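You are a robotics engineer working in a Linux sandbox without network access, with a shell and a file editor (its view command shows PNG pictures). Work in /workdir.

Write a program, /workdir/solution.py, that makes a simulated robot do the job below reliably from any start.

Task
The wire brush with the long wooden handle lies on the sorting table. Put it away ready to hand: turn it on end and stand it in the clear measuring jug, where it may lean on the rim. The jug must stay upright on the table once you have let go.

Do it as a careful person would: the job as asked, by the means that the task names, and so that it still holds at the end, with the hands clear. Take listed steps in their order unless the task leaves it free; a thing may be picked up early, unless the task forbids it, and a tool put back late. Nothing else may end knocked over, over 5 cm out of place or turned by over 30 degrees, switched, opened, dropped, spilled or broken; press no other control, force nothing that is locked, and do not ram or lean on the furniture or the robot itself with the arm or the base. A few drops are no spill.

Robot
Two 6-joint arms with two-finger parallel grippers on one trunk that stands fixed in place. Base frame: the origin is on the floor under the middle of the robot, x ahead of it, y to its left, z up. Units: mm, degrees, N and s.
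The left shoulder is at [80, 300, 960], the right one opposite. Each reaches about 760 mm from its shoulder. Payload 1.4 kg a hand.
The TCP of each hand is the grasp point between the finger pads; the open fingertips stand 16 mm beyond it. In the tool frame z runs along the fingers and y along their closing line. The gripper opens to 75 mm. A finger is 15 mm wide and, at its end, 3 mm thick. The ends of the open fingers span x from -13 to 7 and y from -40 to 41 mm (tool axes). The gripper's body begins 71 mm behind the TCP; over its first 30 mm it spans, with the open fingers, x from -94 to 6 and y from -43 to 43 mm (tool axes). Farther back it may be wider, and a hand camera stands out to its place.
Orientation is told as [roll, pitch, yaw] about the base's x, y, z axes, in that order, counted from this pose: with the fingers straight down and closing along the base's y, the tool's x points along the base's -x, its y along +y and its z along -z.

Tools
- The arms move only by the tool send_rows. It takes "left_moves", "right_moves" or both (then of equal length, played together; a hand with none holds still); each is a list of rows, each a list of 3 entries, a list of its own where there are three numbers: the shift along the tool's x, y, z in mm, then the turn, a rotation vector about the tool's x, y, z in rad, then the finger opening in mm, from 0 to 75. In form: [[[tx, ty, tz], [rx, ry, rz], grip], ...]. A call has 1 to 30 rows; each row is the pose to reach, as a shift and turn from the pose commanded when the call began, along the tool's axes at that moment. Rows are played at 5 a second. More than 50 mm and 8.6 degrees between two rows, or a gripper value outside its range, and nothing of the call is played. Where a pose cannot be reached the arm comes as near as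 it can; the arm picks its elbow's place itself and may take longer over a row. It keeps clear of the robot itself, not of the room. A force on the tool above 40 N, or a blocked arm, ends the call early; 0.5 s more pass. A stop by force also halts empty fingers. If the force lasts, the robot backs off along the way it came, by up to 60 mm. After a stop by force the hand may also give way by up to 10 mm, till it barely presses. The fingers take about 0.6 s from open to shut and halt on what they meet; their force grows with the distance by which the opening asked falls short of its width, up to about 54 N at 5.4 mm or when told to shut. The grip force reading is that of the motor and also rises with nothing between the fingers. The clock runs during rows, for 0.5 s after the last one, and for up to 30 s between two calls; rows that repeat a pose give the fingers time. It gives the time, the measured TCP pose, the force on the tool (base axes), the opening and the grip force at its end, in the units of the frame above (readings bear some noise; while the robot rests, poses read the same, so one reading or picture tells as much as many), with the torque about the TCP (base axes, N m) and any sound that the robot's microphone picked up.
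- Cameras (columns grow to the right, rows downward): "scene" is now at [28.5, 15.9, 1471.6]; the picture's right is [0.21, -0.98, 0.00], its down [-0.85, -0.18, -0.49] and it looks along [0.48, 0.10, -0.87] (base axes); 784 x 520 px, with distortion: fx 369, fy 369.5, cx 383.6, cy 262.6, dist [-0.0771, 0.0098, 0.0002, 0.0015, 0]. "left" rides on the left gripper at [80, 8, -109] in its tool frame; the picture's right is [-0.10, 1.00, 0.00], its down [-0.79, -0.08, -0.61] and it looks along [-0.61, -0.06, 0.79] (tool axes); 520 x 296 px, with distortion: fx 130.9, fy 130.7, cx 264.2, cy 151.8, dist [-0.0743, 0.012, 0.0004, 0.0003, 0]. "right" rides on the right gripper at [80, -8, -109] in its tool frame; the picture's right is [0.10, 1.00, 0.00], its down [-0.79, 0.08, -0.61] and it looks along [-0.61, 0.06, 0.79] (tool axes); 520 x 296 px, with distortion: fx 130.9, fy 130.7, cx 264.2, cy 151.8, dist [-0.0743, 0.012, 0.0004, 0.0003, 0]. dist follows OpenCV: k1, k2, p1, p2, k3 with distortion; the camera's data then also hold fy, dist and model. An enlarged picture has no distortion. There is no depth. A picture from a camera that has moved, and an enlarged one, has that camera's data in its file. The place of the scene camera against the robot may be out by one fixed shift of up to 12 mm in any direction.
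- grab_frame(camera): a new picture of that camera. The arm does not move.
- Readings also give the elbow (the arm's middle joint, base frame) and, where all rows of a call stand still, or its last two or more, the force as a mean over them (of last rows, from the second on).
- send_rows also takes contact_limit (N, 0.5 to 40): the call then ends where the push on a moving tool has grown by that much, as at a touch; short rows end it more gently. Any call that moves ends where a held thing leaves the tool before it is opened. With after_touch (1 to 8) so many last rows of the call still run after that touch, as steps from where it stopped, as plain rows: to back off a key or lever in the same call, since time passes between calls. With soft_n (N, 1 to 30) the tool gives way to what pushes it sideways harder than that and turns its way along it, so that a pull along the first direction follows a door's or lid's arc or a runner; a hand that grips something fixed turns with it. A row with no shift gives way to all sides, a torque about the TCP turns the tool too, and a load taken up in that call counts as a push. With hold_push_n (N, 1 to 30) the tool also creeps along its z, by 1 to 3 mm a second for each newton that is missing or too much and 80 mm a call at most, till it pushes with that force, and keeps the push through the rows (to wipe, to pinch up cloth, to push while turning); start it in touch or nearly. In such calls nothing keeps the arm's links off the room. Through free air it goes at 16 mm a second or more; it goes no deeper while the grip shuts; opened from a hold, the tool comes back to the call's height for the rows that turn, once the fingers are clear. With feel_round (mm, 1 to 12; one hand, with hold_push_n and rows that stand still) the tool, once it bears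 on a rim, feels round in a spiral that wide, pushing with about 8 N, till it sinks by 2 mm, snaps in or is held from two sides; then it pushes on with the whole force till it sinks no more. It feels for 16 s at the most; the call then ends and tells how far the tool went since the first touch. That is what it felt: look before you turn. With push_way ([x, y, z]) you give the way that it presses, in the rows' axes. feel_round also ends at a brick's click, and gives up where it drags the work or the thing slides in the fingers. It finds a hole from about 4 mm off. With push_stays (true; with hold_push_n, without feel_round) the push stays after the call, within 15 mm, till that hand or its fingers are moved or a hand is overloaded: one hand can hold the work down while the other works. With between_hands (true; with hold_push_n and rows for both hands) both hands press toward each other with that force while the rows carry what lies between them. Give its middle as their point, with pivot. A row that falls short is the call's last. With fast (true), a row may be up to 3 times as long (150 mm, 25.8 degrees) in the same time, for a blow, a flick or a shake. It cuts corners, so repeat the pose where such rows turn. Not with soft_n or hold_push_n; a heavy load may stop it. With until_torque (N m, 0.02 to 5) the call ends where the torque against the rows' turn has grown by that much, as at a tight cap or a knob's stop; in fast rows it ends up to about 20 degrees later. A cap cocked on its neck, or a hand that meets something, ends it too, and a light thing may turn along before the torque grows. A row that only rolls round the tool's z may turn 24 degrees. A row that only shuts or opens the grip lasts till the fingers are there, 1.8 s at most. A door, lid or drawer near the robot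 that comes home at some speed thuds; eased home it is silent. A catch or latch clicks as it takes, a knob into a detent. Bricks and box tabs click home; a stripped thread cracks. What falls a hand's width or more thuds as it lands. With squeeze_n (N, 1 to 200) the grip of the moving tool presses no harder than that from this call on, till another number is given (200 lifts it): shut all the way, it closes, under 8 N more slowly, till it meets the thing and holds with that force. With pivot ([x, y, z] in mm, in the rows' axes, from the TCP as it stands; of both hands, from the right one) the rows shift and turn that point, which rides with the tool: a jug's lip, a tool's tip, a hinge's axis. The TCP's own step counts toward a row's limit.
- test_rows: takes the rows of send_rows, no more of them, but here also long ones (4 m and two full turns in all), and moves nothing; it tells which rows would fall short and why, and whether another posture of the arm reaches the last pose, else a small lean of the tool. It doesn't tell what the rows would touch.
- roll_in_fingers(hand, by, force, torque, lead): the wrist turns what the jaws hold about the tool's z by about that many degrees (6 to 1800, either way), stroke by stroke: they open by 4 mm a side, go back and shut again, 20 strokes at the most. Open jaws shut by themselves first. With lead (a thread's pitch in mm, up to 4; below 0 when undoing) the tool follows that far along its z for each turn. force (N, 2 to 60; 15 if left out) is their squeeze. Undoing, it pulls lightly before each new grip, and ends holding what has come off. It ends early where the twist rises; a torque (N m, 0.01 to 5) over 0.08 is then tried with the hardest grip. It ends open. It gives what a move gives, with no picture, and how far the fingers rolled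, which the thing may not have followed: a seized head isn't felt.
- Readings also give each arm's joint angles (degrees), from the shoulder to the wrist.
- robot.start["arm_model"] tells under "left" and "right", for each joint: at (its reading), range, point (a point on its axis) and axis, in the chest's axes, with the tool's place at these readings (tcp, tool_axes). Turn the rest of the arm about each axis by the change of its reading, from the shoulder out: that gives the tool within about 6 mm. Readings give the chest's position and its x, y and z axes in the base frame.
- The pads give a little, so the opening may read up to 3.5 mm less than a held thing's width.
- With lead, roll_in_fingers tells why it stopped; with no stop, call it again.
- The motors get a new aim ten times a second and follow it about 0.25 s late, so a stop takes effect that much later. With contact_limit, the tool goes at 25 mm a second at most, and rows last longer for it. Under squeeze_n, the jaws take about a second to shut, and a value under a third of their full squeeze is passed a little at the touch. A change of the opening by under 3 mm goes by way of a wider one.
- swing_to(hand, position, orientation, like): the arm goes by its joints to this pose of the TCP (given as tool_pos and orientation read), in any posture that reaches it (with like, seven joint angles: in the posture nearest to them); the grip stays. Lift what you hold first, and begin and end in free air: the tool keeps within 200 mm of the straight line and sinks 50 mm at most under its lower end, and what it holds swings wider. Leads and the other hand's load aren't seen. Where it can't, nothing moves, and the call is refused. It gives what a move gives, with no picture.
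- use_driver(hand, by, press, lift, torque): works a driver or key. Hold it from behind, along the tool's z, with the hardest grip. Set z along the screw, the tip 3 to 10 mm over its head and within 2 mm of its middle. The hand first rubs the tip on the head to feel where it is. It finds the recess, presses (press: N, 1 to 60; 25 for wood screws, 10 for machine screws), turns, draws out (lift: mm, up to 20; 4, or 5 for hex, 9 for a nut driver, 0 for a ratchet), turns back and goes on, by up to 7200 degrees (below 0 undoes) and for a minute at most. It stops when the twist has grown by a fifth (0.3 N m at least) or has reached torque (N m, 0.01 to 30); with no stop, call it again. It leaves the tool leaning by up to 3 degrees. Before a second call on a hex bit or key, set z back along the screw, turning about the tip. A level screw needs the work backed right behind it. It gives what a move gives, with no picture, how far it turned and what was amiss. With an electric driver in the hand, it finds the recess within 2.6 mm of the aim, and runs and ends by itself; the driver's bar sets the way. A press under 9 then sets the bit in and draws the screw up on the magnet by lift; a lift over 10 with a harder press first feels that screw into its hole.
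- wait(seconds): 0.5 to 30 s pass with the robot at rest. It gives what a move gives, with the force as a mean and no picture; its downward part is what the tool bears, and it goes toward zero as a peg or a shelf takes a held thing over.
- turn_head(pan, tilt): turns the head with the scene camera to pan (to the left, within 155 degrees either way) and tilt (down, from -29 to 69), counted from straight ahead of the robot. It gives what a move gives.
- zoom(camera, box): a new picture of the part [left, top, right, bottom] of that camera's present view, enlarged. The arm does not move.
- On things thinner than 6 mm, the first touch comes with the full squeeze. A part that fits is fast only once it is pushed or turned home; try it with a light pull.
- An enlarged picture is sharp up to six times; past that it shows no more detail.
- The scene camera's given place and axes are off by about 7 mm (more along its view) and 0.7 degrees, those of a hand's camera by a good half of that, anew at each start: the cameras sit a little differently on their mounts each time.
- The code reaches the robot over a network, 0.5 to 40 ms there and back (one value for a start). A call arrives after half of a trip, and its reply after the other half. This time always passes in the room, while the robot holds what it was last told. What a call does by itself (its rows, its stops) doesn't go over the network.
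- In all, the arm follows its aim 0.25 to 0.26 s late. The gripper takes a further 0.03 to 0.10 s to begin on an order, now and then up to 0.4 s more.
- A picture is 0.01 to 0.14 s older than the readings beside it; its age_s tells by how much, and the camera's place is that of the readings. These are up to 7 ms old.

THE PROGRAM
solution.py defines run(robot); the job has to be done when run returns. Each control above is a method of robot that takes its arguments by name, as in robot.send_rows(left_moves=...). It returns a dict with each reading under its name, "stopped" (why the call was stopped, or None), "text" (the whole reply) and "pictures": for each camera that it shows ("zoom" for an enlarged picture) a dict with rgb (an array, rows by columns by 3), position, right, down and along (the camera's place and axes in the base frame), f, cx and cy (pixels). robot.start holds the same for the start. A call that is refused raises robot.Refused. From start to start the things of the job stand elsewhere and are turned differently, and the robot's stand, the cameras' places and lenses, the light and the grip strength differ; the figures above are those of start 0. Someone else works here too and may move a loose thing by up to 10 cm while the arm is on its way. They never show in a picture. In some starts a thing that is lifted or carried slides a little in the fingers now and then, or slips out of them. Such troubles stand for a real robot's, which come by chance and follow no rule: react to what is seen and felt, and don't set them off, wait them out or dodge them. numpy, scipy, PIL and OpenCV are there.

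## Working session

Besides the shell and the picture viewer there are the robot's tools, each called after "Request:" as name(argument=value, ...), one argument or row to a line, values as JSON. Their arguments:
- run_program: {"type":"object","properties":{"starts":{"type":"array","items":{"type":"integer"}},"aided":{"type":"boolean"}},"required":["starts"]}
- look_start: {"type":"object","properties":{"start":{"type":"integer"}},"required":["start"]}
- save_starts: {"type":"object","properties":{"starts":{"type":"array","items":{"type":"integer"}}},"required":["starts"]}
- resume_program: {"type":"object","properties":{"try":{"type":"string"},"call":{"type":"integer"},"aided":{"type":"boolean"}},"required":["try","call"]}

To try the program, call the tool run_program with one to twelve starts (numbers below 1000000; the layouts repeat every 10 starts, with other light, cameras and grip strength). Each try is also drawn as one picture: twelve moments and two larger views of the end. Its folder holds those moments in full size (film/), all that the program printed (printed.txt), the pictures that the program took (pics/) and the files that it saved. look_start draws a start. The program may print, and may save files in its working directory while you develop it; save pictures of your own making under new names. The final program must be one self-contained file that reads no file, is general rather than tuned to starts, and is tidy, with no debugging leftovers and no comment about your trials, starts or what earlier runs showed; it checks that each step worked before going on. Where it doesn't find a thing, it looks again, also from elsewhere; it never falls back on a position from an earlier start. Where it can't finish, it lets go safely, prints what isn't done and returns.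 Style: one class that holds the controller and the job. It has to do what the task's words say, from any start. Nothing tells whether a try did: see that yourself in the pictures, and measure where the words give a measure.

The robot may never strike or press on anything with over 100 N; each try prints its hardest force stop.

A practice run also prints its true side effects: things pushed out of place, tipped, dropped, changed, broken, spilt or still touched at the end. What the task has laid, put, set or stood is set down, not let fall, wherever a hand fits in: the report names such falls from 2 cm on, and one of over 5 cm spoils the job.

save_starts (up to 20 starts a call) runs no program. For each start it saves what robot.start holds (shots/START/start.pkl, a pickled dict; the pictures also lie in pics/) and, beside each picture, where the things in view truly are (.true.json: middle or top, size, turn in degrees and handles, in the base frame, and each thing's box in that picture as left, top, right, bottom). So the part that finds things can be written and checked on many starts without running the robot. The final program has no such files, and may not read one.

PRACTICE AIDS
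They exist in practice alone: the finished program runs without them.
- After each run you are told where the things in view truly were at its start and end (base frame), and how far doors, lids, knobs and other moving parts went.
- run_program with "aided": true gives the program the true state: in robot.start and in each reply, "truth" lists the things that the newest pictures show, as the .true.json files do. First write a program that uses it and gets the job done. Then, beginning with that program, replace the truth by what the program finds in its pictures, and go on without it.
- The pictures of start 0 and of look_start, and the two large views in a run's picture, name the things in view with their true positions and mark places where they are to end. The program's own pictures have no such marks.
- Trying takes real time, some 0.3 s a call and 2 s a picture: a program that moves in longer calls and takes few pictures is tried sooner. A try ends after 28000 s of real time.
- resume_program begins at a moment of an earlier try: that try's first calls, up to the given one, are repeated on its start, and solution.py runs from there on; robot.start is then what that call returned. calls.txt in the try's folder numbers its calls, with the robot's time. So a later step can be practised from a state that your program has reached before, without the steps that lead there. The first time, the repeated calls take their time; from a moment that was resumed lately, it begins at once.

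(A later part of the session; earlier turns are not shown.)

```bash
cd /workdir && sed -n 800,1130p solution.py
```

```text
        brushes = pose(-JUG_HEIGHT / 2 * UP) @ self.upright(spin)
        leaning = pose(turn=lean[:, None] * (brushes @ inv(held))[:, :3, 1])
        brushes = pose(place_of(self.jug) + (OVER_JUG + JUG_HEIGHT / 2) * UP) @ leaning @ brushes
        tools = brushes @ inv(held)
        joints = np.array([joints_for(hand, raised(tools, height))
                           for height in (10, -OVER_JUG / 2, -OVER_JUG)])
        spare = slack(joints).min(0)
        able = spare > -2
        cost = np.full(spare.shape, NO_WAY)
        if able.any():
            room = np.min(self.room(hand, joints[-1, able]), 0)
            cost[able] = (shortfall(spare[able], 14, 2) + shortfall(room, 35, 15)
                          + (lean[able] / 10) ** 2 + NO_WAY * (room < 0)
                          + 3 * self.hidden_share(hand, joints[0, able], brushes[able]))
        return tools, cost

    def hidden_share(self, hand, joints, brushes):
        """How much of the brush's head and the jug's rim the arm hides from the scene camera."""
        eye = self.scene["position"] + self.scene_shift
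        angle = np.radians(np.arange(0, 360, 45))
        rim = to_base(self.jug, vec(JUG_RIM * np.cos(angle), JUG_RIM * np.sin(angle), JUG_HEIGHT))
        head = to_base(brushes, vec(np.linspace(0, 133, 8), 0, 0))
        rays = unit(np.concatenate([head, np.broadcast_to(rim, head.shape)], 1) - eye)
        _, centres, radii = arm_at(hand, joints, 22)
        aside = norm(np.cross(rays[:, :, None], (centres - eye)[:, None]), axis=-1) - radii
        return np.clip(1 - aside.min(-1) / 30, 0, 1).mean(-1)

    def reach_cost(self, hand, tools, gaps=OPEN):
        """The cost of taking or leaving the brush on the table with the tool at each pose."""
        joints = np.array([joints_for(hand, backed(tools, distance)) for distance in (0, 55)])
        spare = slack(joints).min(0)
        cost = np.full(spare.shape, NO_WAY)
        able = spare > 0
        if able.any():
            gaps = np.broadcast_to(gaps, able.shape)[able]
            from_jug, from_rest = np.min(self.room(hand, joints[:, able], gap=gaps), 1)
            cost[able] = (shortfall(spare[able], 10, -1) + 2 * shortfall(from_rest, 20, 8)
                          + 2 * shortfall(from_jug, 50, 20) + 6 * shortfall(from_jug, 14, 2)
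                          + NO_WAY * (from_jug < -5))
        for failed in self.failed:
            likeness = np.exp(-(norm(place_of(tools) - place_of(failed), axis=-1) / 25) ** 2)
            cost += likeness * np.clip(0.25 * cost, 0.4, 20)
        return cost

    def grasps(self, stations, tilts, rolls=(0,), skews=(0,)):
        """Tool poses over a level brush, and the cost of each.

        The tool stands at a station along the brush, points toward its head by the tilt, leans
        sideways by the roll, is turned from square by the skew, and has its camera toward the one
        end or the other.
        """
        choices = product(stations, tilts, rolls, skews, (0, 180))
        station, tilt, roll, skew, facing = np.array(list(choices)).T
        depth = max(-6, 16 - self.rest[0])
        aside = 13 * np.sin(np.radians(self.rest[1])) * (station > BRISTLE_BOX[0, 0])
        tools = (pose(vec(station, 0, 0), vec(0, 0, skew)) @ pose(turn=vec(roll, 0, 0))
                 @ pose(vec(0, aside, depth), vec(0, -tilt, 0))
                 @ pose(turn=vec(0, 0, facing)) @ FINGERS_DOWN)
        cost = ((roll / 14) ** 2 + (tilt / 80) ** 2 + (skew / 22) ** 2 + (aside / 20) ** 2
                + shortfall(-np.abs(station), -70, -105))
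        brush = to_base(pose(turn=(self.rest[1], 0, 0)), BRUSH_BALLS[:, :3])
        body = HAND_BALLS[FINGER_SIDES == 0]
        apart = norm(to_base(tools, body[:, :3])[:, :, None] - brush, axis=-1)
        apart = (apart - body[:, 3:] - BRUSH_BALLS[:, 3]).min((1, 2))
        return tools, cost + shortfall(apart, 15, 8) + NO_WAY * (apart < 0)

    def swing_cost(self, tools, brush):
        """The cost of the lying brush's being turned toward other things by the closing fingers."""
        balls = to_base(np.concatenate([[brush], squared(tools, brush)]), BRUSH_BALLS[:, :3])
        from_jug = self.room_for(balls, BRUSH_BALLS[:, 3])[0]
        room = np.minimum(from_jug, self.lookup(self.free_map, balls) - BRUSH_BALLS[:, 3]).min(-1)
        return shortfall(room[1:] - min(room[0], 20), 0, -2)

    def standing_grasps(self, hand, stations):
        """Grasps of the handle with which this hand can stand the brush in the jug."""
        grasps, cost = self.grasps(stations, (-8, 0, 10, 20, 30, 40))
        helds = inv(grasps) @ pose(turn=(self.rest[1], 0, 0))
        cost += ((grasps[:, 0, 3] + 70) / 50) ** 2
        cost += shortfall(grasps[:, 0, 2], 0.35, -0.25)
        cost += [self.stand_options(hand, held)[1].min() for held in helds]
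        return grasps[cost < NO_WAY], cost[cost < NO_WAY]

    def handy_spots(self):
        """Free level poses for the brush, and the cost of going on from each or from near it."""
        grid = vec(*np.meshgrid(range(260, 760, 30), range(-510, 511, 30), range(0, 360, 15)))
        levels = on_table(grid, self.rest[0])
        balls = to_base(levels, BRUSH_BALLS[:, :3])
        inside = self.lookup(self.free_map, balls)
        inside = np.minimum(inside[..., 4:].min(-1), inside.min(-1) + 30)
        from_jug = self.room_for(balls, BRUSH_BALLS[:, 3])[0].min(-1)
        free = (inside > 45) & (from_jug > 30)
        direct = np.full(free.shape, 20.0)
        for hand in SIDE:
            for grasp, cost in zip(*self.standing_grasps(hand, (-70,))):
                cost = cost + self.reach_cost(hand, levels[free] @ grasp)
                direct[free] = np.minimum(direct[free], cost)
        nearby = ndimage.uniform_filter(np.minimum(direct, 2), 3, mode="wrap")
        onward = (direct + nearby) / 2 + shortfall(inside, 150, 45) + shortfall(from_jug, 100, 30)
        onward += (shortfall(self.lookup(self.cover_map, balls).min(-1), 120, 10)
                   + shortfall(self.lookup(self.edge_map, balls)[..., 4:].min(-1), 120, 50))
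        return levels[free], onward[free]

    def best_spot(self, hand, grasp, start, levels, onward):
        """The best tool pose for laying the brush down, coming from start, and its cost."""
        tools = levels @ grasp
        way = norm(joints_for(hand, tools) - joints_for(hand, start), axis=-1)
        cost = onward + self.reach_cost(hand, tools) + way / 400
        return (tools[cost.argmin()], cost.min()) if len(cost) else (start, NO_WAY)

    def choose_grasp(self, level):
        """The hand, its grasp, and whether that grasp serves to stand the brush in the jug."""
        plans = []
        for hand in SIDE:
            grasps, cost = self.standing_grasps(hand, (-55, -70, -85))
            cost = cost + self.reach_cost(hand, level @ grasps, least_opening(grasps))
            plans += [(each, hand, grasp, True) for each, grasp in zip(cost, grasps)]
        detour = 1.0 + self.regrasps
        if min((plan[0] for plan in plans), default=NO_WAY) > detour + 0.3:
            levels, onward = self.handy_spots()
            good = np.argsort(onward)[:1200]
            grasps, awkward = self.grasps((118, 100, 70, 40, 15, -15, -40, -70, -95, -112),
                                          range(-50, 51, 10), (0, -12, 12, -25, 25, -38, 38),
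                                          range(-30, 31, 10))
            awkward += ((grasps[:, 0, 3] - BRUSH_BALANCE[0, 0]) / 180) ** 2
            awkward += self.swing_cost(level @ grasps, level)
            for hand in SIDE:
                cost = awkward + self.reach_cost(hand, level @ grasps, least_opening(grasps))
                for k in np.argsort(cost)[:min(200, np.sum(cost < NO_WAY))]:
                    _, later = self.best_spot(hand, grasps[k], level @ grasps[k],
                                              levels[good], onward[good])
                    plans.append((detour + cost[k] + later, hand, grasps[k], False))
        cost, *plan = min(plans, key=lambda plan: plan[0], default=(NO_WAY,))
        if cost >= NO_WAY:
            raise RuntimeError("the brush is out of reach")
        return plan

    # The job

    def survey(self):
        """Finds the jug and returns the lying brush's pose, or None if it stands in the jug."""
        self.shift_scene(-self.scene_shift)
        missing = "jug"
        for number, (pan, tilt) in enumerate(HEAD_VIEWS):
            overview = self.overview(pan, tilt)
            if number == 0:
                self.map_table(overview)
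            jug = self.find_jug(overview)
            if jug is None:
                continue
            self.jug, missing = jug, "brush"
            standing = self.find_standing_brush()[1] if self.hand else 0
            if standing > BRUSH_SEEN and self.jug_filled:
                return None
            brush, rest, lying = self.find_lying_brush(overview)
            if standing > max(0.5, lying - 0.1 * self.jug_filled):
                return None
            if lying > BRUSH_SEEN - 0.04 * number:
                self.rest, self.jug_filled = rest, False
                return brush
        raise RuntimeError(f"the {missing} is not to be seen")

    def home_in(self, hand, goal, held, gain=1.0):
        """The goal of the hand, corrected by where its camera shows the brush."""
        seen = self.brush_below(hand, goal @ held)
        if seen is not None:
            shift = place_of(seen @ inv(held)) - place_of(goal)
            lifted = (goal @ held)[2, 3] - TABLE - self.rest[0]
            shift[2] = np.clip(0.6 * (shift[2] + lifted), -6, 6) - lifted
            twist = heading_of(seen @ inv(goal @ held))
            if norm(shift) < 55 and abs(twist) < 12:
                turned = pose(turn=(0, 0, gain * twist)) @ pose(-place_of(goal)) @ goal
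                return pose(place_of(goal) + gain * shift) @ turned
        raise RuntimeError("the brush is no longer where it was")

    def pick(self, hand, brush, planned):
        """Comes down on the brush in steps, guided by the hand's camera, and lifts it."""
        self.hand, held = hand, inv(planned) @ brush
        self.failed.append(planned)
        self.opening[hand] = self.widest_opening(hand, planned, least_opening(inv(held)))
        berth = self.berth(hand, planned)
        self.travel(hand, berth @ raised(backed(planned, 55), 95))
        goal = self.home_in(hand, planned, held, 0.6)
        self.line(hand, berth @ raised(backed(goal, 55), 95))
        for _ in range(3):
            jug = place_of(self.jug)
            if self.track_jug(self.close_up(jug + 75 * UP, 230)):
                if norm(place_of(self.jug) - jug) > 15:
                    raise RuntimeError("the jug is no longer where it was")
            below, berth = berth @ goal, pose()
            self.steer(hand, backed(below, 55), 10)
            goal = self.home_in(hand, goal, held)
            if norm(place_of(goal) - place_of(planned)) > 50:
                raise RuntimeError("the brush is no longer where it was")
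            if norm(place_of(goal) - place_of(below)) < 12:
                break
        _, match, share = np.ravel(brush_match(self.close_up(place_of(brush), 170), brush[None], 3))
        if match > 0.6 and share > 0.15:
            self.shift_scene((place_of(goal) - place_of(planned)) * [0.6, 0.6, 0])
        elif self.room(hand, nearest_joints(hand, goal), gap=self.opening[hand])[0] < -8:
            raise RuntimeError("the jug is in the hand's way")
        if self.steer(hand, goal, 4) > min(12 + 4 * len(self.failed), 24):
            raise RuntimeError("the fingers do not get down beside the brush")
        self.set_fingers(hand, 0.0)
        if not 8 < self.gap(hand) < 44:
            raise RuntimeError("the fingers missed the brush")
        self.held, self.taken_at, self.sag = inv(planned) @ squared(planned, brush), goal, SAG
        self.line(hand, backed(goal, 70))
        self.failed.clear()
        self.check_grasp()

    def check_grasp(self):
        """Notes how the brush now lies in the fingers."""
        brush = self.brush_in_fingers()
        if brush is not None:
            self.held = inv(self.tool(self.hand)) @ brush

    def lay_down(self):
        """Lays the held brush where its handle can be taken well, or else where it lay."""
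        hand = self.hand
        grasp = pose(turn=(self.rest[1], 0, 0)) @ inv(self.held)
        goal, cost = self.best_spot(hand, grasp, self.aim[hand], *self.handy_spots())
        if cost >= NO_WAY:
            goal = self.taken_at
        self.travel(hand, backed(goal, 70))
        self.line(hand, raised(goal, 15))
        self.touch_down(hand, 30)
        self.held = None
        self.regrasps += 1
        self.set_fingers(hand, OPEN)

    def look_at_load(self):
        """Finds the jug and the held brush in one picture; returns its pose there in the tool."""
        self.check_grasp()
        view = self.close_up(place_of(self.jug) + 190 * UP, 260)
        brush = self.brush_in_hand(view)
        if not self.track_jug(view) or brush is None:
            raise RuntimeError("the brush is not to be seen over the jug")
        tool = self.tool(self.hand)
        shift = (place_of(tool) - place_of(brush @ inv(self.held))) * [1, 1, 0]
        self.shift_scene(shift)
        return inv(tool) @ pose(shift) @ brush

    def over_floor(self, load):
        """The load's foot, and the part that will meet the rim, counted from the jug's floor."""
        points = BRUSH_FOOT - [[0, 0, 0], [JUG_HEIGHT, 0, 0]]
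        floor = place_of(self.jug) + JUG_FLOOR * UP
        return to_base(self.tool(self.hand) @ load, points) - floor

    def align_over_jug(self):
        """Turns the brush on end over the jug's middle; returns its pose in the tool."""
        hand, load = self.hand, self.held
        for _ in range(7):
            tools, cost = self.stand_options(hand, load)
            way = norm(joints_for(hand, tools) - joints_for(hand, self.tool(hand)), axis=-1)
            best = np.argmin(cost + np.sqrt(way) / 8)
            if cost[best] >= NO_WAY:
                raise RuntimeError("the jug is out of reach with this grasp")
            if way[best] > 20:
                self.travel(hand, raised(tools[best], 15))
            else:
                self.steer(hand, tools[best], 15)
            load = self.look_at_load()
            offsets = self.over_floor(load)[:, :2]
            if norm(offsets, axis=1).max() < 19 and norm(offsets.mean(0)) < 8:
                return load
        raise RuntimeError("the brush does not come to rest over the jug")

    def lower_into_jug(self):
        """Lowers the brush into the jug; if it does not go in, lifts it again and says so."""
        hand, load = self.hand, self.align_over_jug()
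        above = self.aim[hand]
        self.line(hand, raised(above, -25))
        if self.touch_down(hand, int(self.over_floor(load)[0, 2] - JUG_HEIGHT) + 40):
            self.sag += np.clip(self.over_floor(load)[0, 2] - JUG_HEIGHT, -20, 20)
        else:
            self.line(hand, raised(self.aim[hand], 30 - self.over_floor(load)[0, 2]))
        self.track_jug(self.close_up(place_of(self.jug) + 75 * UP, 230))
        foot = self.over_floor(load)[0]
        inside = foot[2] < 70 and norm(foot[:2]) < JUG_BASE
        if not inside:
            self.line(hand, above)
        return inside

    def stand_in_jug(self):
        """Sets the brush on the jug's floor, lets go and draws the hand back."""
        hand = self.hand
        if not any(self.lower_into_jug() for _ in range(3)):
            raise RuntimeError("the brush does not go into the jug")
        self.touch_down(hand, 70)
        self.held, self.jug_filled = None, True
        self.set_fingers(hand, OPEN)
        self.line(hand, raised(self.aim[hand], 20) @ pose((0, 0, -40)), 8)
        self.line(hand, raised(self.aim[hand], 110))

    def clear_hands(self):
        """Lays down what is held and takes both arms out of the way."""
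        if self.held is not None:
            self.lay_down()
        for hand in SIDE:
            self.park(hand)

    def attempt(self):
        """Looks at the table and does the next part of the job; tells whether none was left."""
        self.clear_hands()
        brush = self.survey()
        if brush is None:
            return True
        level = brush @ pose(turn=(-self.rest[1], 0, 0))
        hand, grasp, serves = self.choose_grasp(level)
        self.pick(hand, brush, level @ grasp)
        if serves:
            self.stand_in_jug()
        return False

    def run(self):
        for step in [self.attempt] * ATTEMPTS + [self.clear_hands] * 2:
            try:
                if step():
                    print("Done: the brush stands in the upright jug.")
                    return
            except (RuntimeError, self.robot.Refused) as trouble:
                print(f"Setback: {trouble}.")
        print("Not done: the brush was not seen standing in the jug.")


def run(robot):
    BrushJob(robot).run()
```

```bash
cd /workdir && ls runs/023_start1008 runs/023_start1008/film; cat runs/023_start1008/printed.txt
```

```text
runs/023_start1008:
calls.txt
film
film.png
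pics
printed.txt
solution.py

runs/023_start1008/film:
00_0s.png
01_9s.png
02_14s.png
03_26s.png
04_34s.png
05_45s.png
06_51s.png
07_64s.png
08_76s.png
09_89s.png
10_94s.png
11_95s.png
Setback: the brush slipped out of the fingers.
Done: the brush stands in the upright jug.
```

View /workdir/runs/023_start1008/film.png

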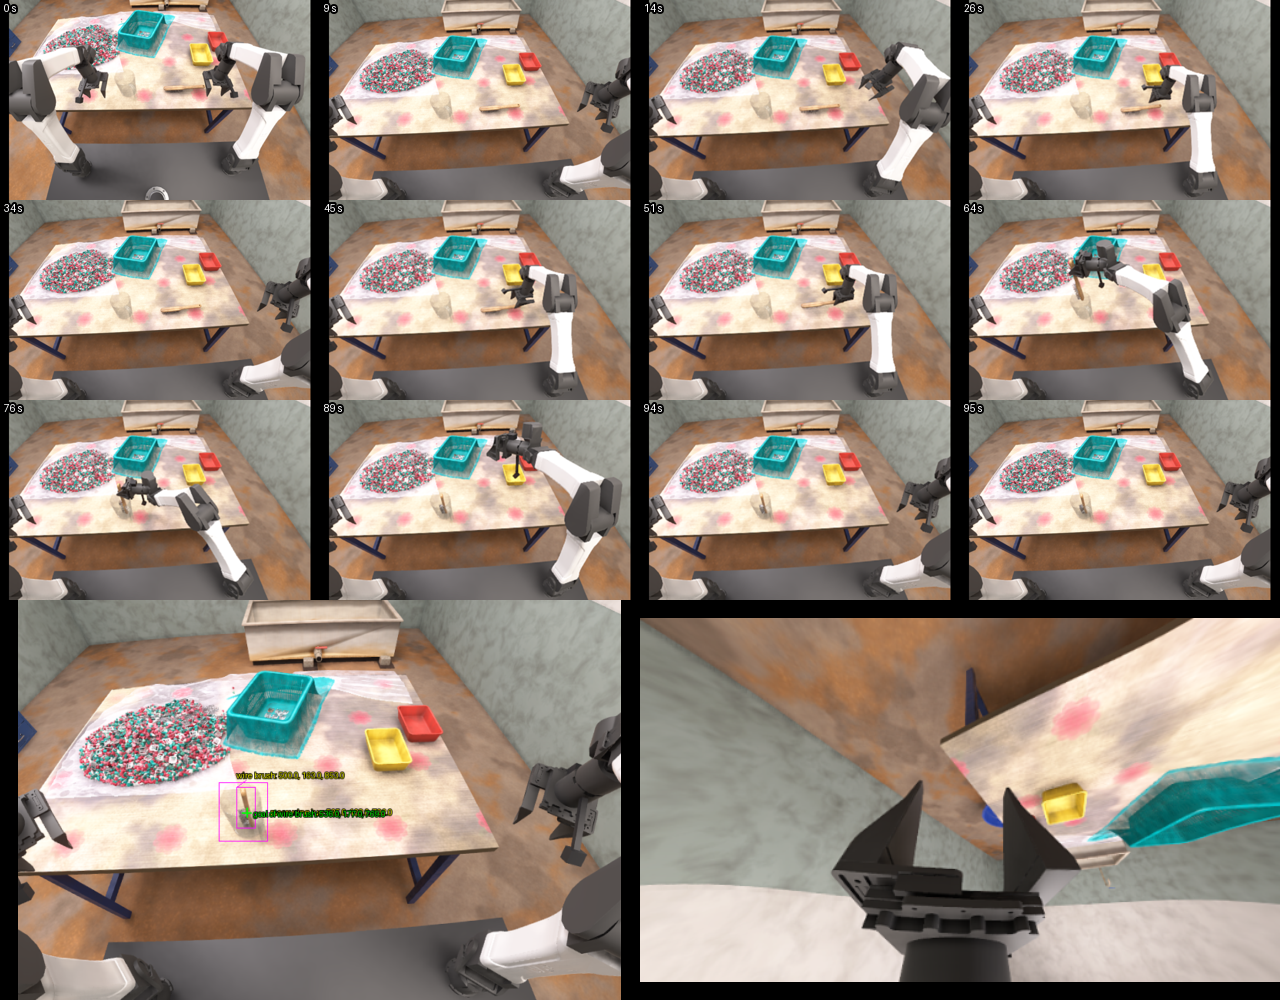

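View /workdir/runs/023_start1003/film.png

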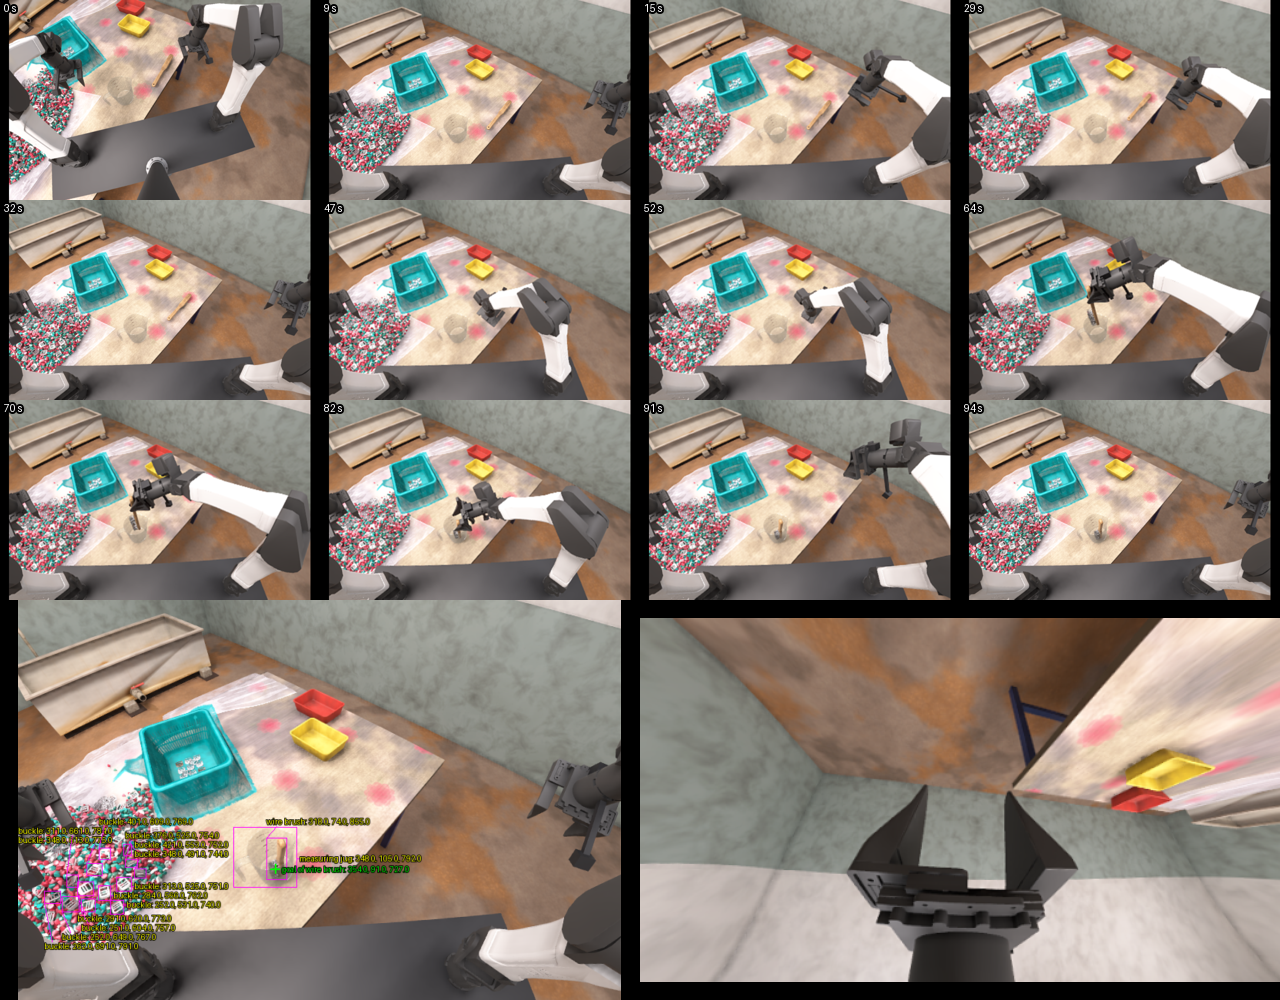

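Request:
run_program(
  starts=[1020,1021,1022,1023,1024,1025,1026,1027,1028,1029],
)

```text
start 1020: the program ran to its end; ended at 150 s after 97 calls; force stops 0; side effects: none; picture: runs/024_start1020/film.png
truly, at the start (base frame, mm): wire brush middle [711.0, -139.0, 740.0], turned -5.0 degrees; measuring jug middle [493.0, -4.0, 792.0], turned 86.0 degrees; buckle middle [419.0, 491.0, 744.0], turned -90.0 degrees; buckle middle [490.0, 486.0, 745.0], turned 72.0 degrees; buckle middle [383.0, 525.0, 751.0], turned -37.0 degrees; buckle middle [447.0, 525.0, 754.0], turned -46.0 degrees; buckle middle [323.0, 531.0, 740.0], turned -49.0 degrees; buckle middle [529.0, 524.0, 745.0], turned 98.0 degrees; buckle middle [355.0, 566.0, 762.0], turned 111.0 degrees; buckle middle [570.0, 494.0, 739.0], turned 106.0 degrees; buckle middle [492.0, 553.0, 752.0], turned 17.0 degrees; buckle middle [422.0, 583.0, 746.0], turned 57.0 degrees; buckle middle [419.0, 613.0, 775.0], turned 80.0 degrees; buckle middle [598.0, 528.0, 745.0], turned 173.0 degrees; buckle middle [322.0, 604.0, 757.0], turned 17.0 degrees; buckle middle [548.0, 570.0, 746.0], turned 158.0 degrees
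truly, at the end (base frame, mm): wire brush middle [511.0, 17.0, 853.0], turned -110.0 degrees; measuring jug middle [493.0, -4.0, 792.0], turned 86.0 degrees; buckle middle [355.0, 566.0, 762.0], turned 111.0 degrees; buckle middle [323.0, 531.0, 740.0], turned -49.0 degrees; buckle middle [383.0, 525.0, 751.0], turned -37.0 degrees; buckle middle [322.0, 604.0, 757.0], turned 17.0 degrees; buckle middle [362.0, 620.0, 773.0], turned 43.0 degrees; buckle middle [419.0, 491.0, 744.0], turned -90.0 degrees; buckle middle [322.0, 649.0, 767.0], turned -32.0 degrees; buckle middle [419.0, 613.0, 775.0], turned 80.0 degrees; buckle middle [382.0, 661.0, 784.0], turned 6.0 degrees; buckle middle [447.0, 525.0, 754.0], turned -46.0 degrees; buckle middle [249.0, 641.0, 746.0], turned -134.0 degrees; buckle middle [422.0, 583.0, 746.0], turned 57.0 degrees; buckle middle [401.0, 624.0, 750.0], turned 126.0 degrees; buckle middle [472.0, 609.0, 769.0], turned -75.0 degrees
Setback: the brush is no longer where it was.
Done: the brush stands in the upright jug.

start 1021: the program ran to its end; ended at 69 s after 48 calls; force stops 0; side effects: none; picture: runs/024_start1021/film.png
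truly, at the start (base frame, mm): wire brush middle [555.0, -162.0, 740.0], turned 51.0 degrees; measuring jug middle [442.0, -48.0, 792.0], turned -36.0 degrees; buckle middle [419.0, 421.0, 744.0], turned -90.0 degrees; buckle middle [383.0, 454.0, 751.0], turned -37.0 degrees; buckle middle [490.0, 415.0, 745.0], turned 72.0 degrees; buckle middle [447.0, 454.0, 754.0], turned -46.0 degrees; buckle middle [323.0, 460.0, 740.0], turned -49.0 degrees; buckle middle [355.0, 495.0, 762.0], turned 111.0 degrees; buckle middle [492.0, 482.0, 752.0], turned 17.0 degrees; buckle middle [529.0, 453.0, 745.0], turned 98.0 degrees; buckle middle [422.0, 512.0, 746.0], turned 57.0 degrees; buckle middle [570.0, 423.0, 739.0], turned 106.0 degrees; buckle middle [419.0, 542.0, 775.0], turned 80.0 degrees; buckle middle [322.0, 534.0, 757.0], turned 17.0 degrees; buckle middle [362.0, 549.0, 773.0], turned 43.0 degrees; buckle middle [472.0, 538.0, 769.0], turned -75.0 degrees
truly, at the end (base frame, mm): wire brush middle [457.0, -64.0, 855.0], turned 126.0 degrees; measuring jug middle [442.0, -48.0, 792.0], turned -36.0 degrees; buckle middle [362.0, 549.0, 773.0], turned 43.0 degrees; buckle middle [355.0, 495.0, 762.0], turned 111.0 degrees; buckle middle [332.0, 620.0, 791.0], turned -129.0 degrees; buckle middle [322.0, 534.0, 757.0], turned 17.0 degrees; buckle middle [322.0, 578.0, 767.0], turned -32.0 degrees; buckle middle [382.0, 590.0, 784.0], turned 6.0 degrees; buckle middle [286.0, 621.0, 772.0], turned 179.0 degrees; buckle middle [419.0, 542.0, 775.0], turned 80.0 degrees; buckle middle [323.0, 460.0, 740.0], turned -49.0 degrees; buckle middle [249.0, 570.0, 746.0], turned -134.0 degrees; buckle middle [383.0, 454.0, 751.0], turned -37.0 degrees; buckle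 middle [350.0, 665.0, 800.0], turned 155.0 degrees; buckle middle [431.0, 615.0, 790.0], turned -70.0 degrees; buckle middle [367.0, 652.0, 776.0], turned -133.0 degrees
Done: the brush stands in the upright jug.

start 1022: the program ran to its end; ended at 72 s after 52 calls; force stops 0; side effects: none; picture: runs/024_start1022/film.png
truly, at the start (base frame, mm): wire brush middle [613.0, -255.0, 740.0], turned 58.0 degrees; measuring jug middle [372.0, -33.0, 792.0], turned -167.0 degrees; buckle middle [419.0, 421.0, 744.0], turned -90.0 degrees; buckle middle [383.0, 454.0, 751.0], turned -37.0 degrees; buckle middle [490.0, 415.0, 745.0], turned 72.0 degrees; buckle middle [447.0, 454.0, 754.0], turned -46.0 degrees; buckle middle [323.0, 460.0, 740.0], turned -49.0 degrees; buckle middle [355.0, 495.0, 762.0], turned 111.0 degrees; buckle middle [492.0, 482.0, 752.0], turned 17.0 degrees; buckle middle [529.0, 453.0, 745.0], turned 98.0 degrees; buckle middle [422.0, 512.0, 746.0], turned 57.0 degrees; buckle middle [570.0, 423.0, 739.0], turned 106.0 degrees; buckle middle [419.0, 542.0, 775.0], turned 80.0 degrees; buckle middle [322.0, 534.0, 757.0], turned 17.0 degrees; buckle middle [362.0, 549.0, 773.0], turned 43.0 degrees; buckle middle [472.0, 538.0, 769.0], turned -75.0 degrees
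truly, at the end (base frame, mm): wire brush middle [399.0, -67.0, 853.0], turned 121.0 degrees; measuring jug middle [372.0, -33.0, 792.0], turned -167.0 degrees; buckle middle [362.0, 549.0, 773.0], turned 43.0 degrees; buckle middle [332.0, 620.0, 791.0], turned -129.0 degrees; buckle middle [355.0, 495.0, 762.0], turned 111.0 degrees; buckle middle [322.0, 534.0, 757.0], turned 17.0 degrees; buckle middle [322.0, 578.0, 767.0], turned -32.0 degrees; buckle middle [382.0, 590.0, 784.0], turned 6.0 degrees; buckle middle [286.0, 621.0, 772.0], turned 179.0 degrees; buckle middle [323.0, 460.0, 740.0], turned -49.0 degrees; buckle middle [419.0, 542.0, 775.0], turned 80.0 degrees; buckle middle [249.0, 570.0, 746.0], turned -134.0 degrees; buckle middle [383.0, 454.0, 751.0], turned -37.0 degrees; buckle middle [350.0, 665.0, 800.0], turned 155.0 degrees; buckle middle [401.0, 553.0, 750.0], turned 126.0 degrees; buckle middle [431.0, 615.0, 790.0], turned -70.0 degrees
Done: the brush stands in the upright jug.

start 1023: the program ran to its end; ended at 96 s after 64 calls; force stops 0; side effects: none; picture: runs/024_start1023/film.png
truly, at the start (base frame, mm): wire brush middle [471.0, -171.0, 740.0], turned -41.0 degrees; measuring jug middle [348.0, 105.0, 792.0], turned 114.0 degrees; buckle middle [419.0, 486.0, 745.0], turned 72.0 degrees; buckle middle [348.0, 491.0, 744.0], turned -90.0 degrees; buckle middle [376.0, 525.0, 754.0], turned -46.0 degrees; buckle middle [499.0, 494.0, 739.0], turned 106.0 degrees; buckle middle [458.0, 524.0, 745.0], turned 98.0 degrees; buckle middle [313.0, 525.0, 751.0], turned -37.0 degrees; buckle middle [421.0, 553.0, 752.0], turned 17.0 degrees; buckle middle [527.0, 528.0, 745.0], turned 173.0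 degrees; buckle middle [477.0, 570.0, 746.0], turned 158.0 degrees; buckle middle [284.0, 566.0, 762.0], turned 111.0 degrees; buckle middle [401.0, 609.0, 769.0], turned -75.0 degrees; buckle middle [458.0, 598.0, 755.0], turned -111.0 degrees; buckle middle [348.0, 613.0, 775.0], turned 80.0 degrees; buckle middle [512.0, 595.0, 745.0], turned 17.0 degrees
truly, at the end (base frame, mm): wire brush middle [332.0, 82.0, 856.0], turned -105.0 degrees; measuring jug middle [348.0, 104.0, 792.0], turned 114.0 degrees; buckle middle [284.0, 566.0, 762.0], turned 111.0 degrees; buckle middle [313.0, 525.0, 751.0], turned -37.0 degrees; buckle middle [291.0, 620.0, 773.0], turned 43.0 degrees; buckle middle [348.0, 491.0, 744.0], turned -90.0 degrees; buckle middle [348.0, 613.0, 775.0], turned 80.0 degrees; buckle middle [376.0, 525.0, 754.0], turned -46.0 degrees; buckle middle [252.0, 531.0, 740.0], turned -49.0 degrees; buckle middle [251.0, 604.0, 757.0], turned 17.0 degrees; buckle middle [311.0, 661.0, 784.0], turned 6.0 degrees; buckle middle [351.0, 583.0, 746.0], turned 57.0 degrees; buckle middle [401.0, 609.0, 769.0], turned -75.0 degrees; buckle middle [282.0, 591.0, 736.0], turned 53.0 degrees; buckle middle [252.0, 649.0, 767.0], turned -32.0 degrees; buckle middle [330.0, 624.0, 750.0], turned 126.0 degrees
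Setback: the brush is no longer where it was.
Done: the brush stands in the upright jug.

start 1024: the program ran to its end; ended at 272 s after 171 calls; force stops 0; side effects: none; picture: runs/024_start1024/film.png
truly, at the start (base frame, mm): wire brush middle [610.0, -91.0, 740.0], turned -138.0 degrees; measuring jug middle [441.0, 99.0, 792.0], turned 121.0 degrees; buckle middle [419.0, 491.0, 744.0], turned -90.0 degrees; buckle middle [490.0, 486.0, 745.0], turned 72.0 degrees; buckle middle [383.0, 525.0, 751.0], turned -37.0 degrees; buckle middle [447.0, 525.0, 754.0], turned -46.0 degrees; buckle middle [323.0, 531.0, 740.0], turned -49.0 degrees; buckle middle [529.0, 524.0, 745.0], turned 98.0 degrees; buckle middle [355.0, 566.0, 762.0], turned 111.0 degrees; buckle middle [570.0, 494.0, 739.0], turned 106.0 degrees; buckle middle [492.0, 553.0, 752.0], turned 17.0 degrees; buckle middle [419.0, 613.0, 775.0], turned 80.0 degrees; buckle middle [598.0, 528.0, 745.0], turned 173.0 degrees; buckle middle [322.0, 604.0, 757.0], turned 17.0 degrees; buckle middle [548.0, 570.0, 746.0], turned 158.0 degrees; buckle middle [472.0, 609.0, 769.0], turned -75.0 degrees
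truly, at the end (base frame, mm): wire brush middle [450.0, 114.0, 850.0], turned -120.0 degrees; measuring jug middle [434.0, 92.0, 792.0], turned 113.0 degrees; buckle middle [355.0, 566.0, 762.0], turned 111.0 degrees; buckle middle [323.0, 531.0, 740.0], turned -49.0 degrees; buckle middle [383.0, 525.0, 751.0], turned -37.0 degrees; buckle middle [362.0, 620.0, 773.0], turned 43.0 degrees; buckle middle [322.0, 604.0, 757.0], turned 17.0 degrees; buckle middle [419.0, 491.0, 744.0], turned -90.0 degrees; buckle middle [419.0, 613.0, 775.0], turned 80.0 degrees; buckle middle [322.0, 649.0, 767.0], turned -32.0 degrees; buckle middle [382.0, 661.0, 784.0], turned 6.0 degrees; buckle middle [447.0, 525.0, 754.0], turned -46.0 degrees; buckle middle [332.0, 691.0, 791.0], turned -129.0 degrees; buckle middle [249.0, 641.0, 746.0], turned -134.0 degrees; buckle middle [286.0, 692.0, 772.0], turned 179.0 degrees; buckle middle [472.0, 609.0, 769.0], turned -75.0 degrees
Setback: the brush slipped out of the fingers.
Setback: the brush is no longer where it was.
Setback: the brush slipped out of the fingers.
Setback: the brush slipped out of the fingers.
Setback: the brush is no longer where it was.
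Setback: the brush is no longer where it was.
Done: the brush stands in the upright jug.

start 1025: the program ran to its end; ended at 70 s after 57 calls; force stops 0; side effects: none; picture: runs/024_start1025/film.png
truly, at the start (base frame, mm): wire brush middle [660.0, -163.0, 740.0], turned -2.0 degrees; measuring jug middle [432.0, 10.0, 792.0], turned 161.0 degrees; buckle middle [419.0, 491.0, 744.0], turned -90.0 degrees; buckle middle [490.0, 486.0, 745.0], turned 72.0 degrees; buckle middle [383.0, 525.0, 751.0], turned -37.0 degrees; buckle middle [447.0, 525.0, 754.0], turned -46.0 degrees; buckle middle [323.0, 531.0, 740.0], turned -49.0 degrees; buckle middle [529.0, 524.0, 745.0], turned 98.0 degrees; buckle middle [355.0, 566.0, 762.0], turned 111.0 degrees; buckle middle [570.0, 494.0, 739.0], turned 106.0 degrees; buckle middle [492.0, 553.0, 752.0], turned 17.0 degrees; buckle middle [352.0, 591.0, 736.0], turned 53.0 degrees; buckle middle [598.0, 528.0, 745.0], turned 173.0 degrees; buckle middle [419.0, 613.0, 775.0], turned 80.0 degrees; buckle middle [548.0, 570.0, 746.0], turned 158.0 degrees; buckle middle [322.0, 604.0, 757.0], turned 17.0 degrees
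truly, at the end (base frame, mm): wire brush middle [436.0, -27.0, 853.0], turned 76.0 degrees; measuring jug middle [432.0, 10.0, 792.0], turned 161.0 degrees; buckle middle [355.0, 566.0, 762.0], turned 111.0 degrees; buckle middle [323.0, 531.0, 740.0], turned -49.0 degrees; buckle middle [383.0, 525.0, 751.0], turned -37.0 degrees; buckle middle [322.0, 604.0, 757.0], turned 17.0 degrees; buckle middle [362.0, 620.0, 773.0], turned 43.0 degrees; buckle middle [419.0, 491.0, 744.0], turned -90.0 degrees; buckle middle [419.0, 613.0, 775.0], turned 80.0 degrees; buckle middle [322.0, 649.0, 767.0], turned -32.0 degrees; buckle middle [352.0, 591.0, 736.0], turned 53.0 degrees; buckle middle [447.0, 525.0, 754.0], turned -46.0 degrees; buckle middle [382.0, 661.0, 784.0], turned 6.0 degrees; buckle middle [332.0, 691.0, 791.0], turned -129.0 degrees; buckle middle [249.0, 641.0, 746.0], turned -134.0 degrees; buckle middle [401.0, 624.0, 750.0], turned 126.0 degrees
Done: the brush stands in the upright jug.

start 1026: the program ran to its end; ended at 167 s after 111 calls; force stops 0; side effects: none; picture: runs/024_start1026/film.png
truly, at the start (base frame, mm): wire brush middle [571.0, -167.0, 740.0], turned -162.0 degrees; measuring jug middle [564.0, 152.0, 792.0], turned 42.0 degrees
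truly, at the end (base frame, mm): wire brush middle [544.0, 108.0, 854.0], turned 71.0 degrees; measuring jug middle [564.0, 152.0, 792.0], turned 42.0 degrees
Setback: the brush is no longer where it was.
Done: the brush stands in the upright jug.

start 1027: the program ran to its end; ended at 104 s after 69 calls; force stops 0; side effects: none; picture: runs/024_start1027/film.png
truly, at the start (base frame, mm): wire brush middle [604.0, 14.0, 740.0], turned 150.0 degrees; measuring jug middle [503.0, -71.0, 792.0], turned 133.0 degrees; buckle middle [419.0, 562.0, 744.0], turned -90.0 degrees; buckle middle [490.0, 556.0, 745.0], turned 72.0 degrees; buckle middle [383.0, 596.0, 751.0], turned -37.0 degrees; buckle middle [447.0, 595.0, 754.0], turned -46.0 degrees; buckle middle [323.0, 601.0, 740.0], turned -49.0 degrees; buckle middle [570.0, 564.0, 739.0], turned 106.0 degrees; buckle middle [529.0, 595.0, 745.0], turned 98.0 degrees; buckle middle [492.0, 624.0, 752.0], turned 17.0 degrees; buckle middle [355.0, 637.0, 762.0], turned 111.0 degrees; buckle middle [598.0, 598.0, 745.0], turned 173.0 degrees; buckle middle [548.0, 640.0, 746.0], turned 158.0 degrees; buckle middle [419.0, 684.0, 775.0], turned 80.0 degrees; buckle middle [322.0, 675.0, 757.0], turned 17.0 degrees; buckle middle [472.0, 679.0, 769.0], turned -75.0 degrees
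truly, at the end (base frame, mm): wire brush middle [514.0, -87.0, 856.0], turned 106.0 degrees; measuring jug middle [503.0, -71.0, 792.0], turned 133.0 degrees; buckle middle [383.0, 596.0, 751.0], turned -37.0 degrees; buckle middle [323.0, 601.0, 740.0], turned -49.0 degrees; buckle middle [355.0, 637.0, 762.0], turned 111.0 degrees; buckle middle [419.0, 562.0, 744.0], turned -90.0 degrees; buckle middle [447.0, 595.0, 754.0], turned -46.0 degrees; buckle middle [322.0, 675.0, 757.0], turned 17.0 degrees; buckle middle [362.0, 691.0, 773.0], turned 43.0 degrees; buckle middle [419.0, 684.0, 775.0], turned 80.0 degrees; buckle middle [490.0, 556.0, 745.0], turned 72.0 degrees; buckle middle [322.0, 720.0, 767.0], turned -32.0 degrees; buckle middle [382.0, 731.0, 784.0], turned 6.0 degrees; buckle middle [492.0, 624.0, 752.0], turned 17.0 degrees; buckle middle [249.0, 711.0, 746.0], turned -134.0 degrees; buckle middle [472.0, 679.0, 769.0], turned -75.0 degrees
Setback: the brush slipped out of the fingers.
Done: the brush stands in the upright jug.

start 1028: the program ran to its end; ended at 71 s after 50 calls; force stops 0; side effects: none; picture: runs/024_start1028/film.png
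truly, at the start (base frame, mm): wire brush middle [536.0, -183.0, 740.0], turned 92.0 degrees; measuring jug middle [525.0, 168.0, 792.0], turned -142.0 degrees
truly, at the end (base frame, mm): wire brush middle [540.0, 184.0, 856.0], turned -113.0 degrees; measuring jug middle [525.0, 168.0, 792.0], turned -142.0 degrees
Done: the brush stands in the upright jug.

start 1029: the program ran to its end; ended at 112 s after 77 calls; force stops 0; side effects: none; picture: runs/024_start1029/film.png
truly, at the start (base frame, mm): wire brush middle [646.0, -1.0, 740.0], turned 150.0 degrees; measuring jug middle [511.0, -87.0, 792.0], turned -71.0 degrees; buckle middle [384.0, 527.0, 744.0], turned -90.0 degrees; buckle middle [455.0, 521.0, 745.0], turned 72.0 degrees; buckle middle [411.0, 560.0, 754.0], turned -46.0 degrees; buckle middle [348.0, 560.0, 751.0], turned -37.0 degrees; buckle middle [534.0, 529.0, 739.0], turned 106.0 degrees; buckle middle [494.0, 559.0, 745.0], turned 98.0 degrees; buckle middle [456.0, 588.0, 752.0], turned 17.0 degrees; buckle middle [287.0, 566.0, 740.0], turned -49.0 degrees; buckle middle [320.0, 601.0, 762.0], turned 111.0 degrees; buckle middle [562.0, 563.0, 745.0], turned 173.0 degrees; buckle middle [512.0, 605.0, 746.0], turned 158.0 degrees; buckle middle [437.0, 644.0, 769.0], turned -75.0 degrees; buckle middle [383.0, 648.0, 775.0], turned 80.0 degrees; buckle middle [317.0, 626.0, 736.0], turned 53.0 degrees
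truly, at the end (base frame, mm): wire brush middle [514.0, -75.0, 856.0], turned 109.0 degrees; measuring jug middle [511.0, -87.0, 792.0], turned -71.0 degrees; buckle middle [348.0, 560.0, 751.0], turned -37.0 degrees; buckle middle [320.0, 601.0, 762.0], turned 111.0 degrees; buckle middle [384.0, 527.0, 744.0], turned -90.0 degrees; buckle middle [287.0, 566.0, 740.0], turned -49.0 degrees; buckle middle [411.0, 560.0, 754.0], turned -46.0 degrees; buckle middle [327.0, 655.0, 773.0], turned 43.0 degrees; buckle middle [286.0, 640.0, 757.0], turned 17.0 degrees; buckle middle [383.0, 648.0, 775.0], turned 80.0 degrees; buckle middle [386.0, 618.0, 746.0], turned 57.0 degrees; buckle middle [455.0, 521.0, 745.0], turned 72.0 degrees; buckle middle [347.0, 696.0, 784.0], turned 6.0 degrees; buckle middle [287.0, 684.0, 767.0], turned -32.0 degrees; buckle middle [456.0, 588.0, 752.0], turned 17.0 degrees; buckle middle [365.0, 659.0, 750.0], turned 126.0 degrees
Done: the brush stands in the upright jug.
```

View /workdir/runs/024_start1024/film.png

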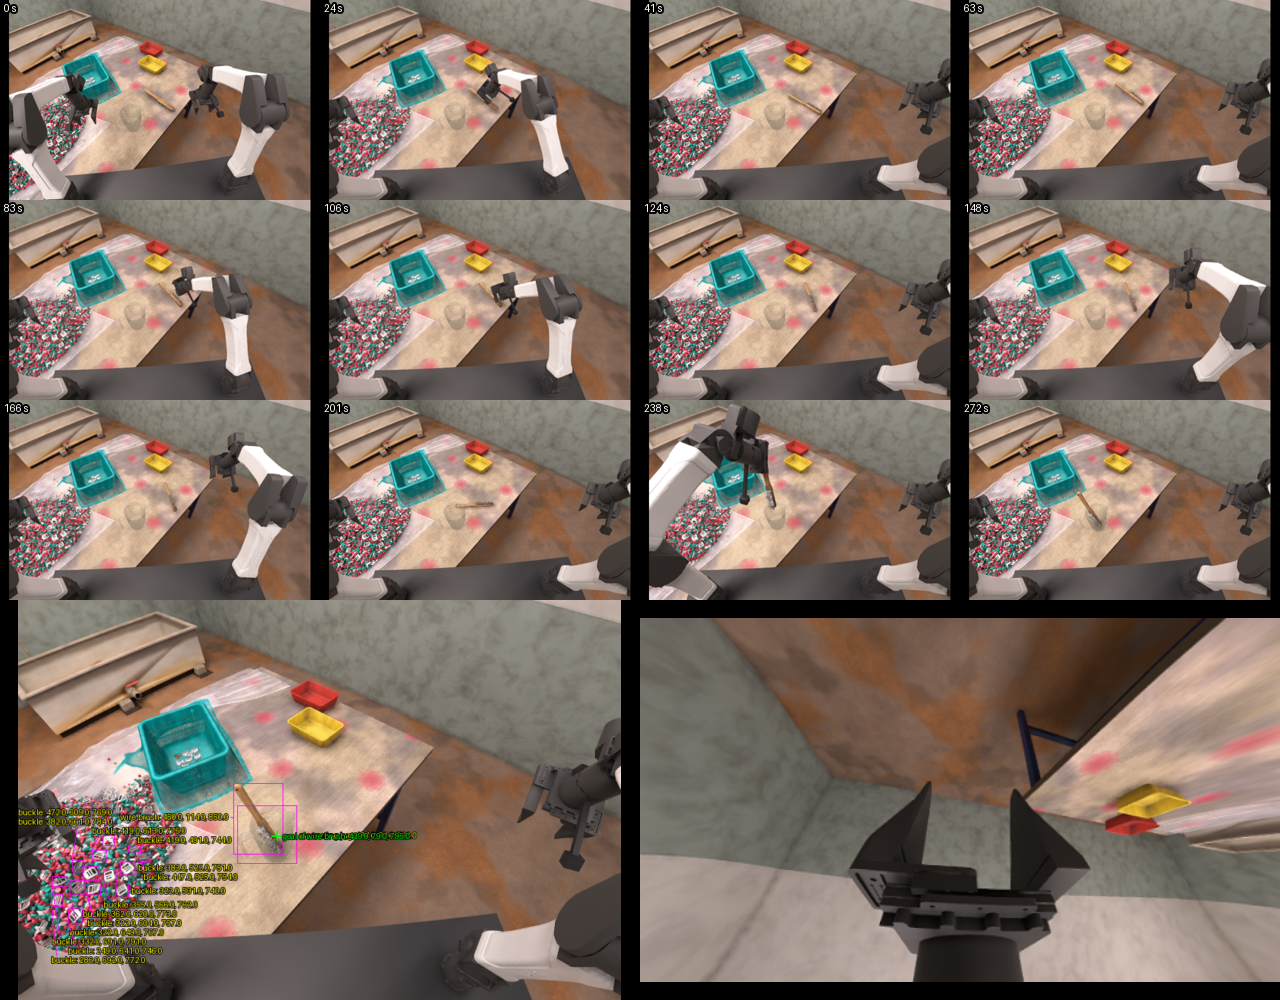

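```bash
cd /workdir && cut -c1-170 runs/024_start1024/calls.txt | head -200; ls runs/024_start1024/pics | wc -l
```

```text
1 3.9 s send_rows
2 7.8 s send_rows
3 8.8 s turn_head
4 8.9 s grab_frame
5 9.3 s zoom
6 10.5 s zoom
7 16.8 s send_rows
8 19.6 s send_rows
9 19.6 s grab_frame
10 21.1 s send_rows
11 21.1 s zoom
12 23.6 s send_rows
13 23.6 s grab_frame
14 23.8 s zoom
15 25.6 s send_rows
16 26.8 s send_rows
17 28.5 s send_rows
18 31.4 s send_rows
19 33.1 s send_rows
20 34.6 s send_rows
21 38.3 s send_rows
22 41.0 s send_rows
23 41.0 s grab_frame
24 41.4 s zoom
25 41.6 s zoom
26 42.7 s zoom
27 48.8 s send_rows
28 51.3 s send_rows
29 51.3 s grab_frame
30 52.6 s send_rows
31 52.6 s zoom
32 55.1 s send_rows
33 55.1 s grab_frame
34 57.0 s send_rows
35 60.5 s send_rows
36 63.0 s send_rows
37 63.0 s grab_frame
38 63.5 s zoom
39 63.6 s zoom
40 64.8 s zoom
41 69.9 s send_rows
42 72.7 s send_rows
43 72.7 s grab_frame
44 74.0 s send_rows
45 74.0 s zoom
46 76.5 s send_rows
47 76.5 s grab_frame
48 76.7 s zoom
49 78.7 s send_rows
50 80.5 s send_rows
51 82.8 s send_rows
52 84.5 s send_rows
53 86.2 s send_rows
54 89.9 s send_rows
55 92.6 s send_rows
56 92.7 s grab_frame
57 93.0 s zoom
58 93.2 s zoom
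59 94.4 s zoom
60 99.7 s send_rows
61 102.3 s send_rows
62 102.3 s grab_frame
63 103.6 s send_rows
64 103.6 s zoom
65 106.1 s send_rows
66 106.2 s grab_frame
67 106.4 s zoom
68 108.2 s send_rows
69 109.7 s send_rows
70 111.6 s send_rows
71 111.7 s grab_frame
72 115.3 s send_rows
73 117.0 s send_rows
74 121.0 s send_rows
75 123.7 s send_rows
76 123.7 s grab_frame
77 124.1 s zoom
78 124.3 s zoom
79 125.6 s zoom
80 131.6 s send_rows
81 134.1 s send_rows
82 134.1 s grab_frame
83 138.0 s send_rows
84 140.6 s send_rows
85 140.6 s grab_frame
86 141.0 s zoom
87 141.1 s zoom
88 142.4 s zoom
89 148.3 s send_rows
90 150.9 s send_rows
91 150.9 s grab_frame
92 154.9 s send_rows
93 157.4 s send_rows
94 157.4 s grab_frame
95 157.8 s zoom
96 158.0 s zoom
97 159.3 s zoom
98 165.9 s send_rows
99 168.8 s send_rows
100 168.9 s grab_frame
101 170.6 s send_rows
102 170.6 s zoom
103 173.1 s send_rows
104 173.1 s grab_frame
105 173.3 s zoom
106 175.4 s send_rows
107 177.1 s send_rows
108 179.0 s send_rows
109 179.1 s grab_frame
110 184.2 s send_rows
111 185.9 s send_rows
112 187.1 s send_rows
113 188.2 s send_rows
114 189.3 s send_rows
115 191.1 s send_rows
116 193.4 s send_rows
117 197.7 s send_rows
118 200.9 s send_rows
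119 200.9 s grab_frame
120 201.3 s zoom
121 201.5 s zoom
122 202.8 s zoom
123 210.1 s send_rows
124 213.2 s send_rows
125 213.3 s grab_frame
126 214.6 s send_rows
127 214.6 s zoom
128 217.2 s send_rows
129 217.2 s grab_frame
130 217.4 s zoom
131 219.1 s send_rows
132 219.2 s grab_frame
133 219.4 s zoom
134 221.2 s send_rows
135 222.3 s send_rows
136 223.4 s send_rows
137 225.0 s send_rows
138 226.9 s send_rows
139 226.9 s grab_frame
140 232.1 s send_rows
141 235.4 s send_rows
142 235.5 s grab_frame
143 235.7 s zoom
144 237.7 s send_rows
145 237.7 s grab_frame
146 238.0 s zoom
147 239.9 s send_rows
148 241.0 s send_rows
149 242.1 s send_rows
150 243.3 s send_rows
151 244.4 s send_rows
152 245.5 s send_rows
153 246.7 s send_rows
154 247.8 s send_rows
155 249.7 s send_rows
156 249.8 s zoom
157 251.3 s send_rows
158 252.4 s send_rows
159 253.6 s send_rows
160 254.7 s send_rows
161 255.8 s send_rows
162 257.0 s send_rows
163 258.1 s send_rows
164 260.3 s send_rows
165 262.6 s send_rows
166 264.9 s send_rows
167 268.7 s send_rows
168 271.2 s send_rows
169 271.2 s grab_frame
170 271.7 s zoom
171 271.8 s zoom
144
```

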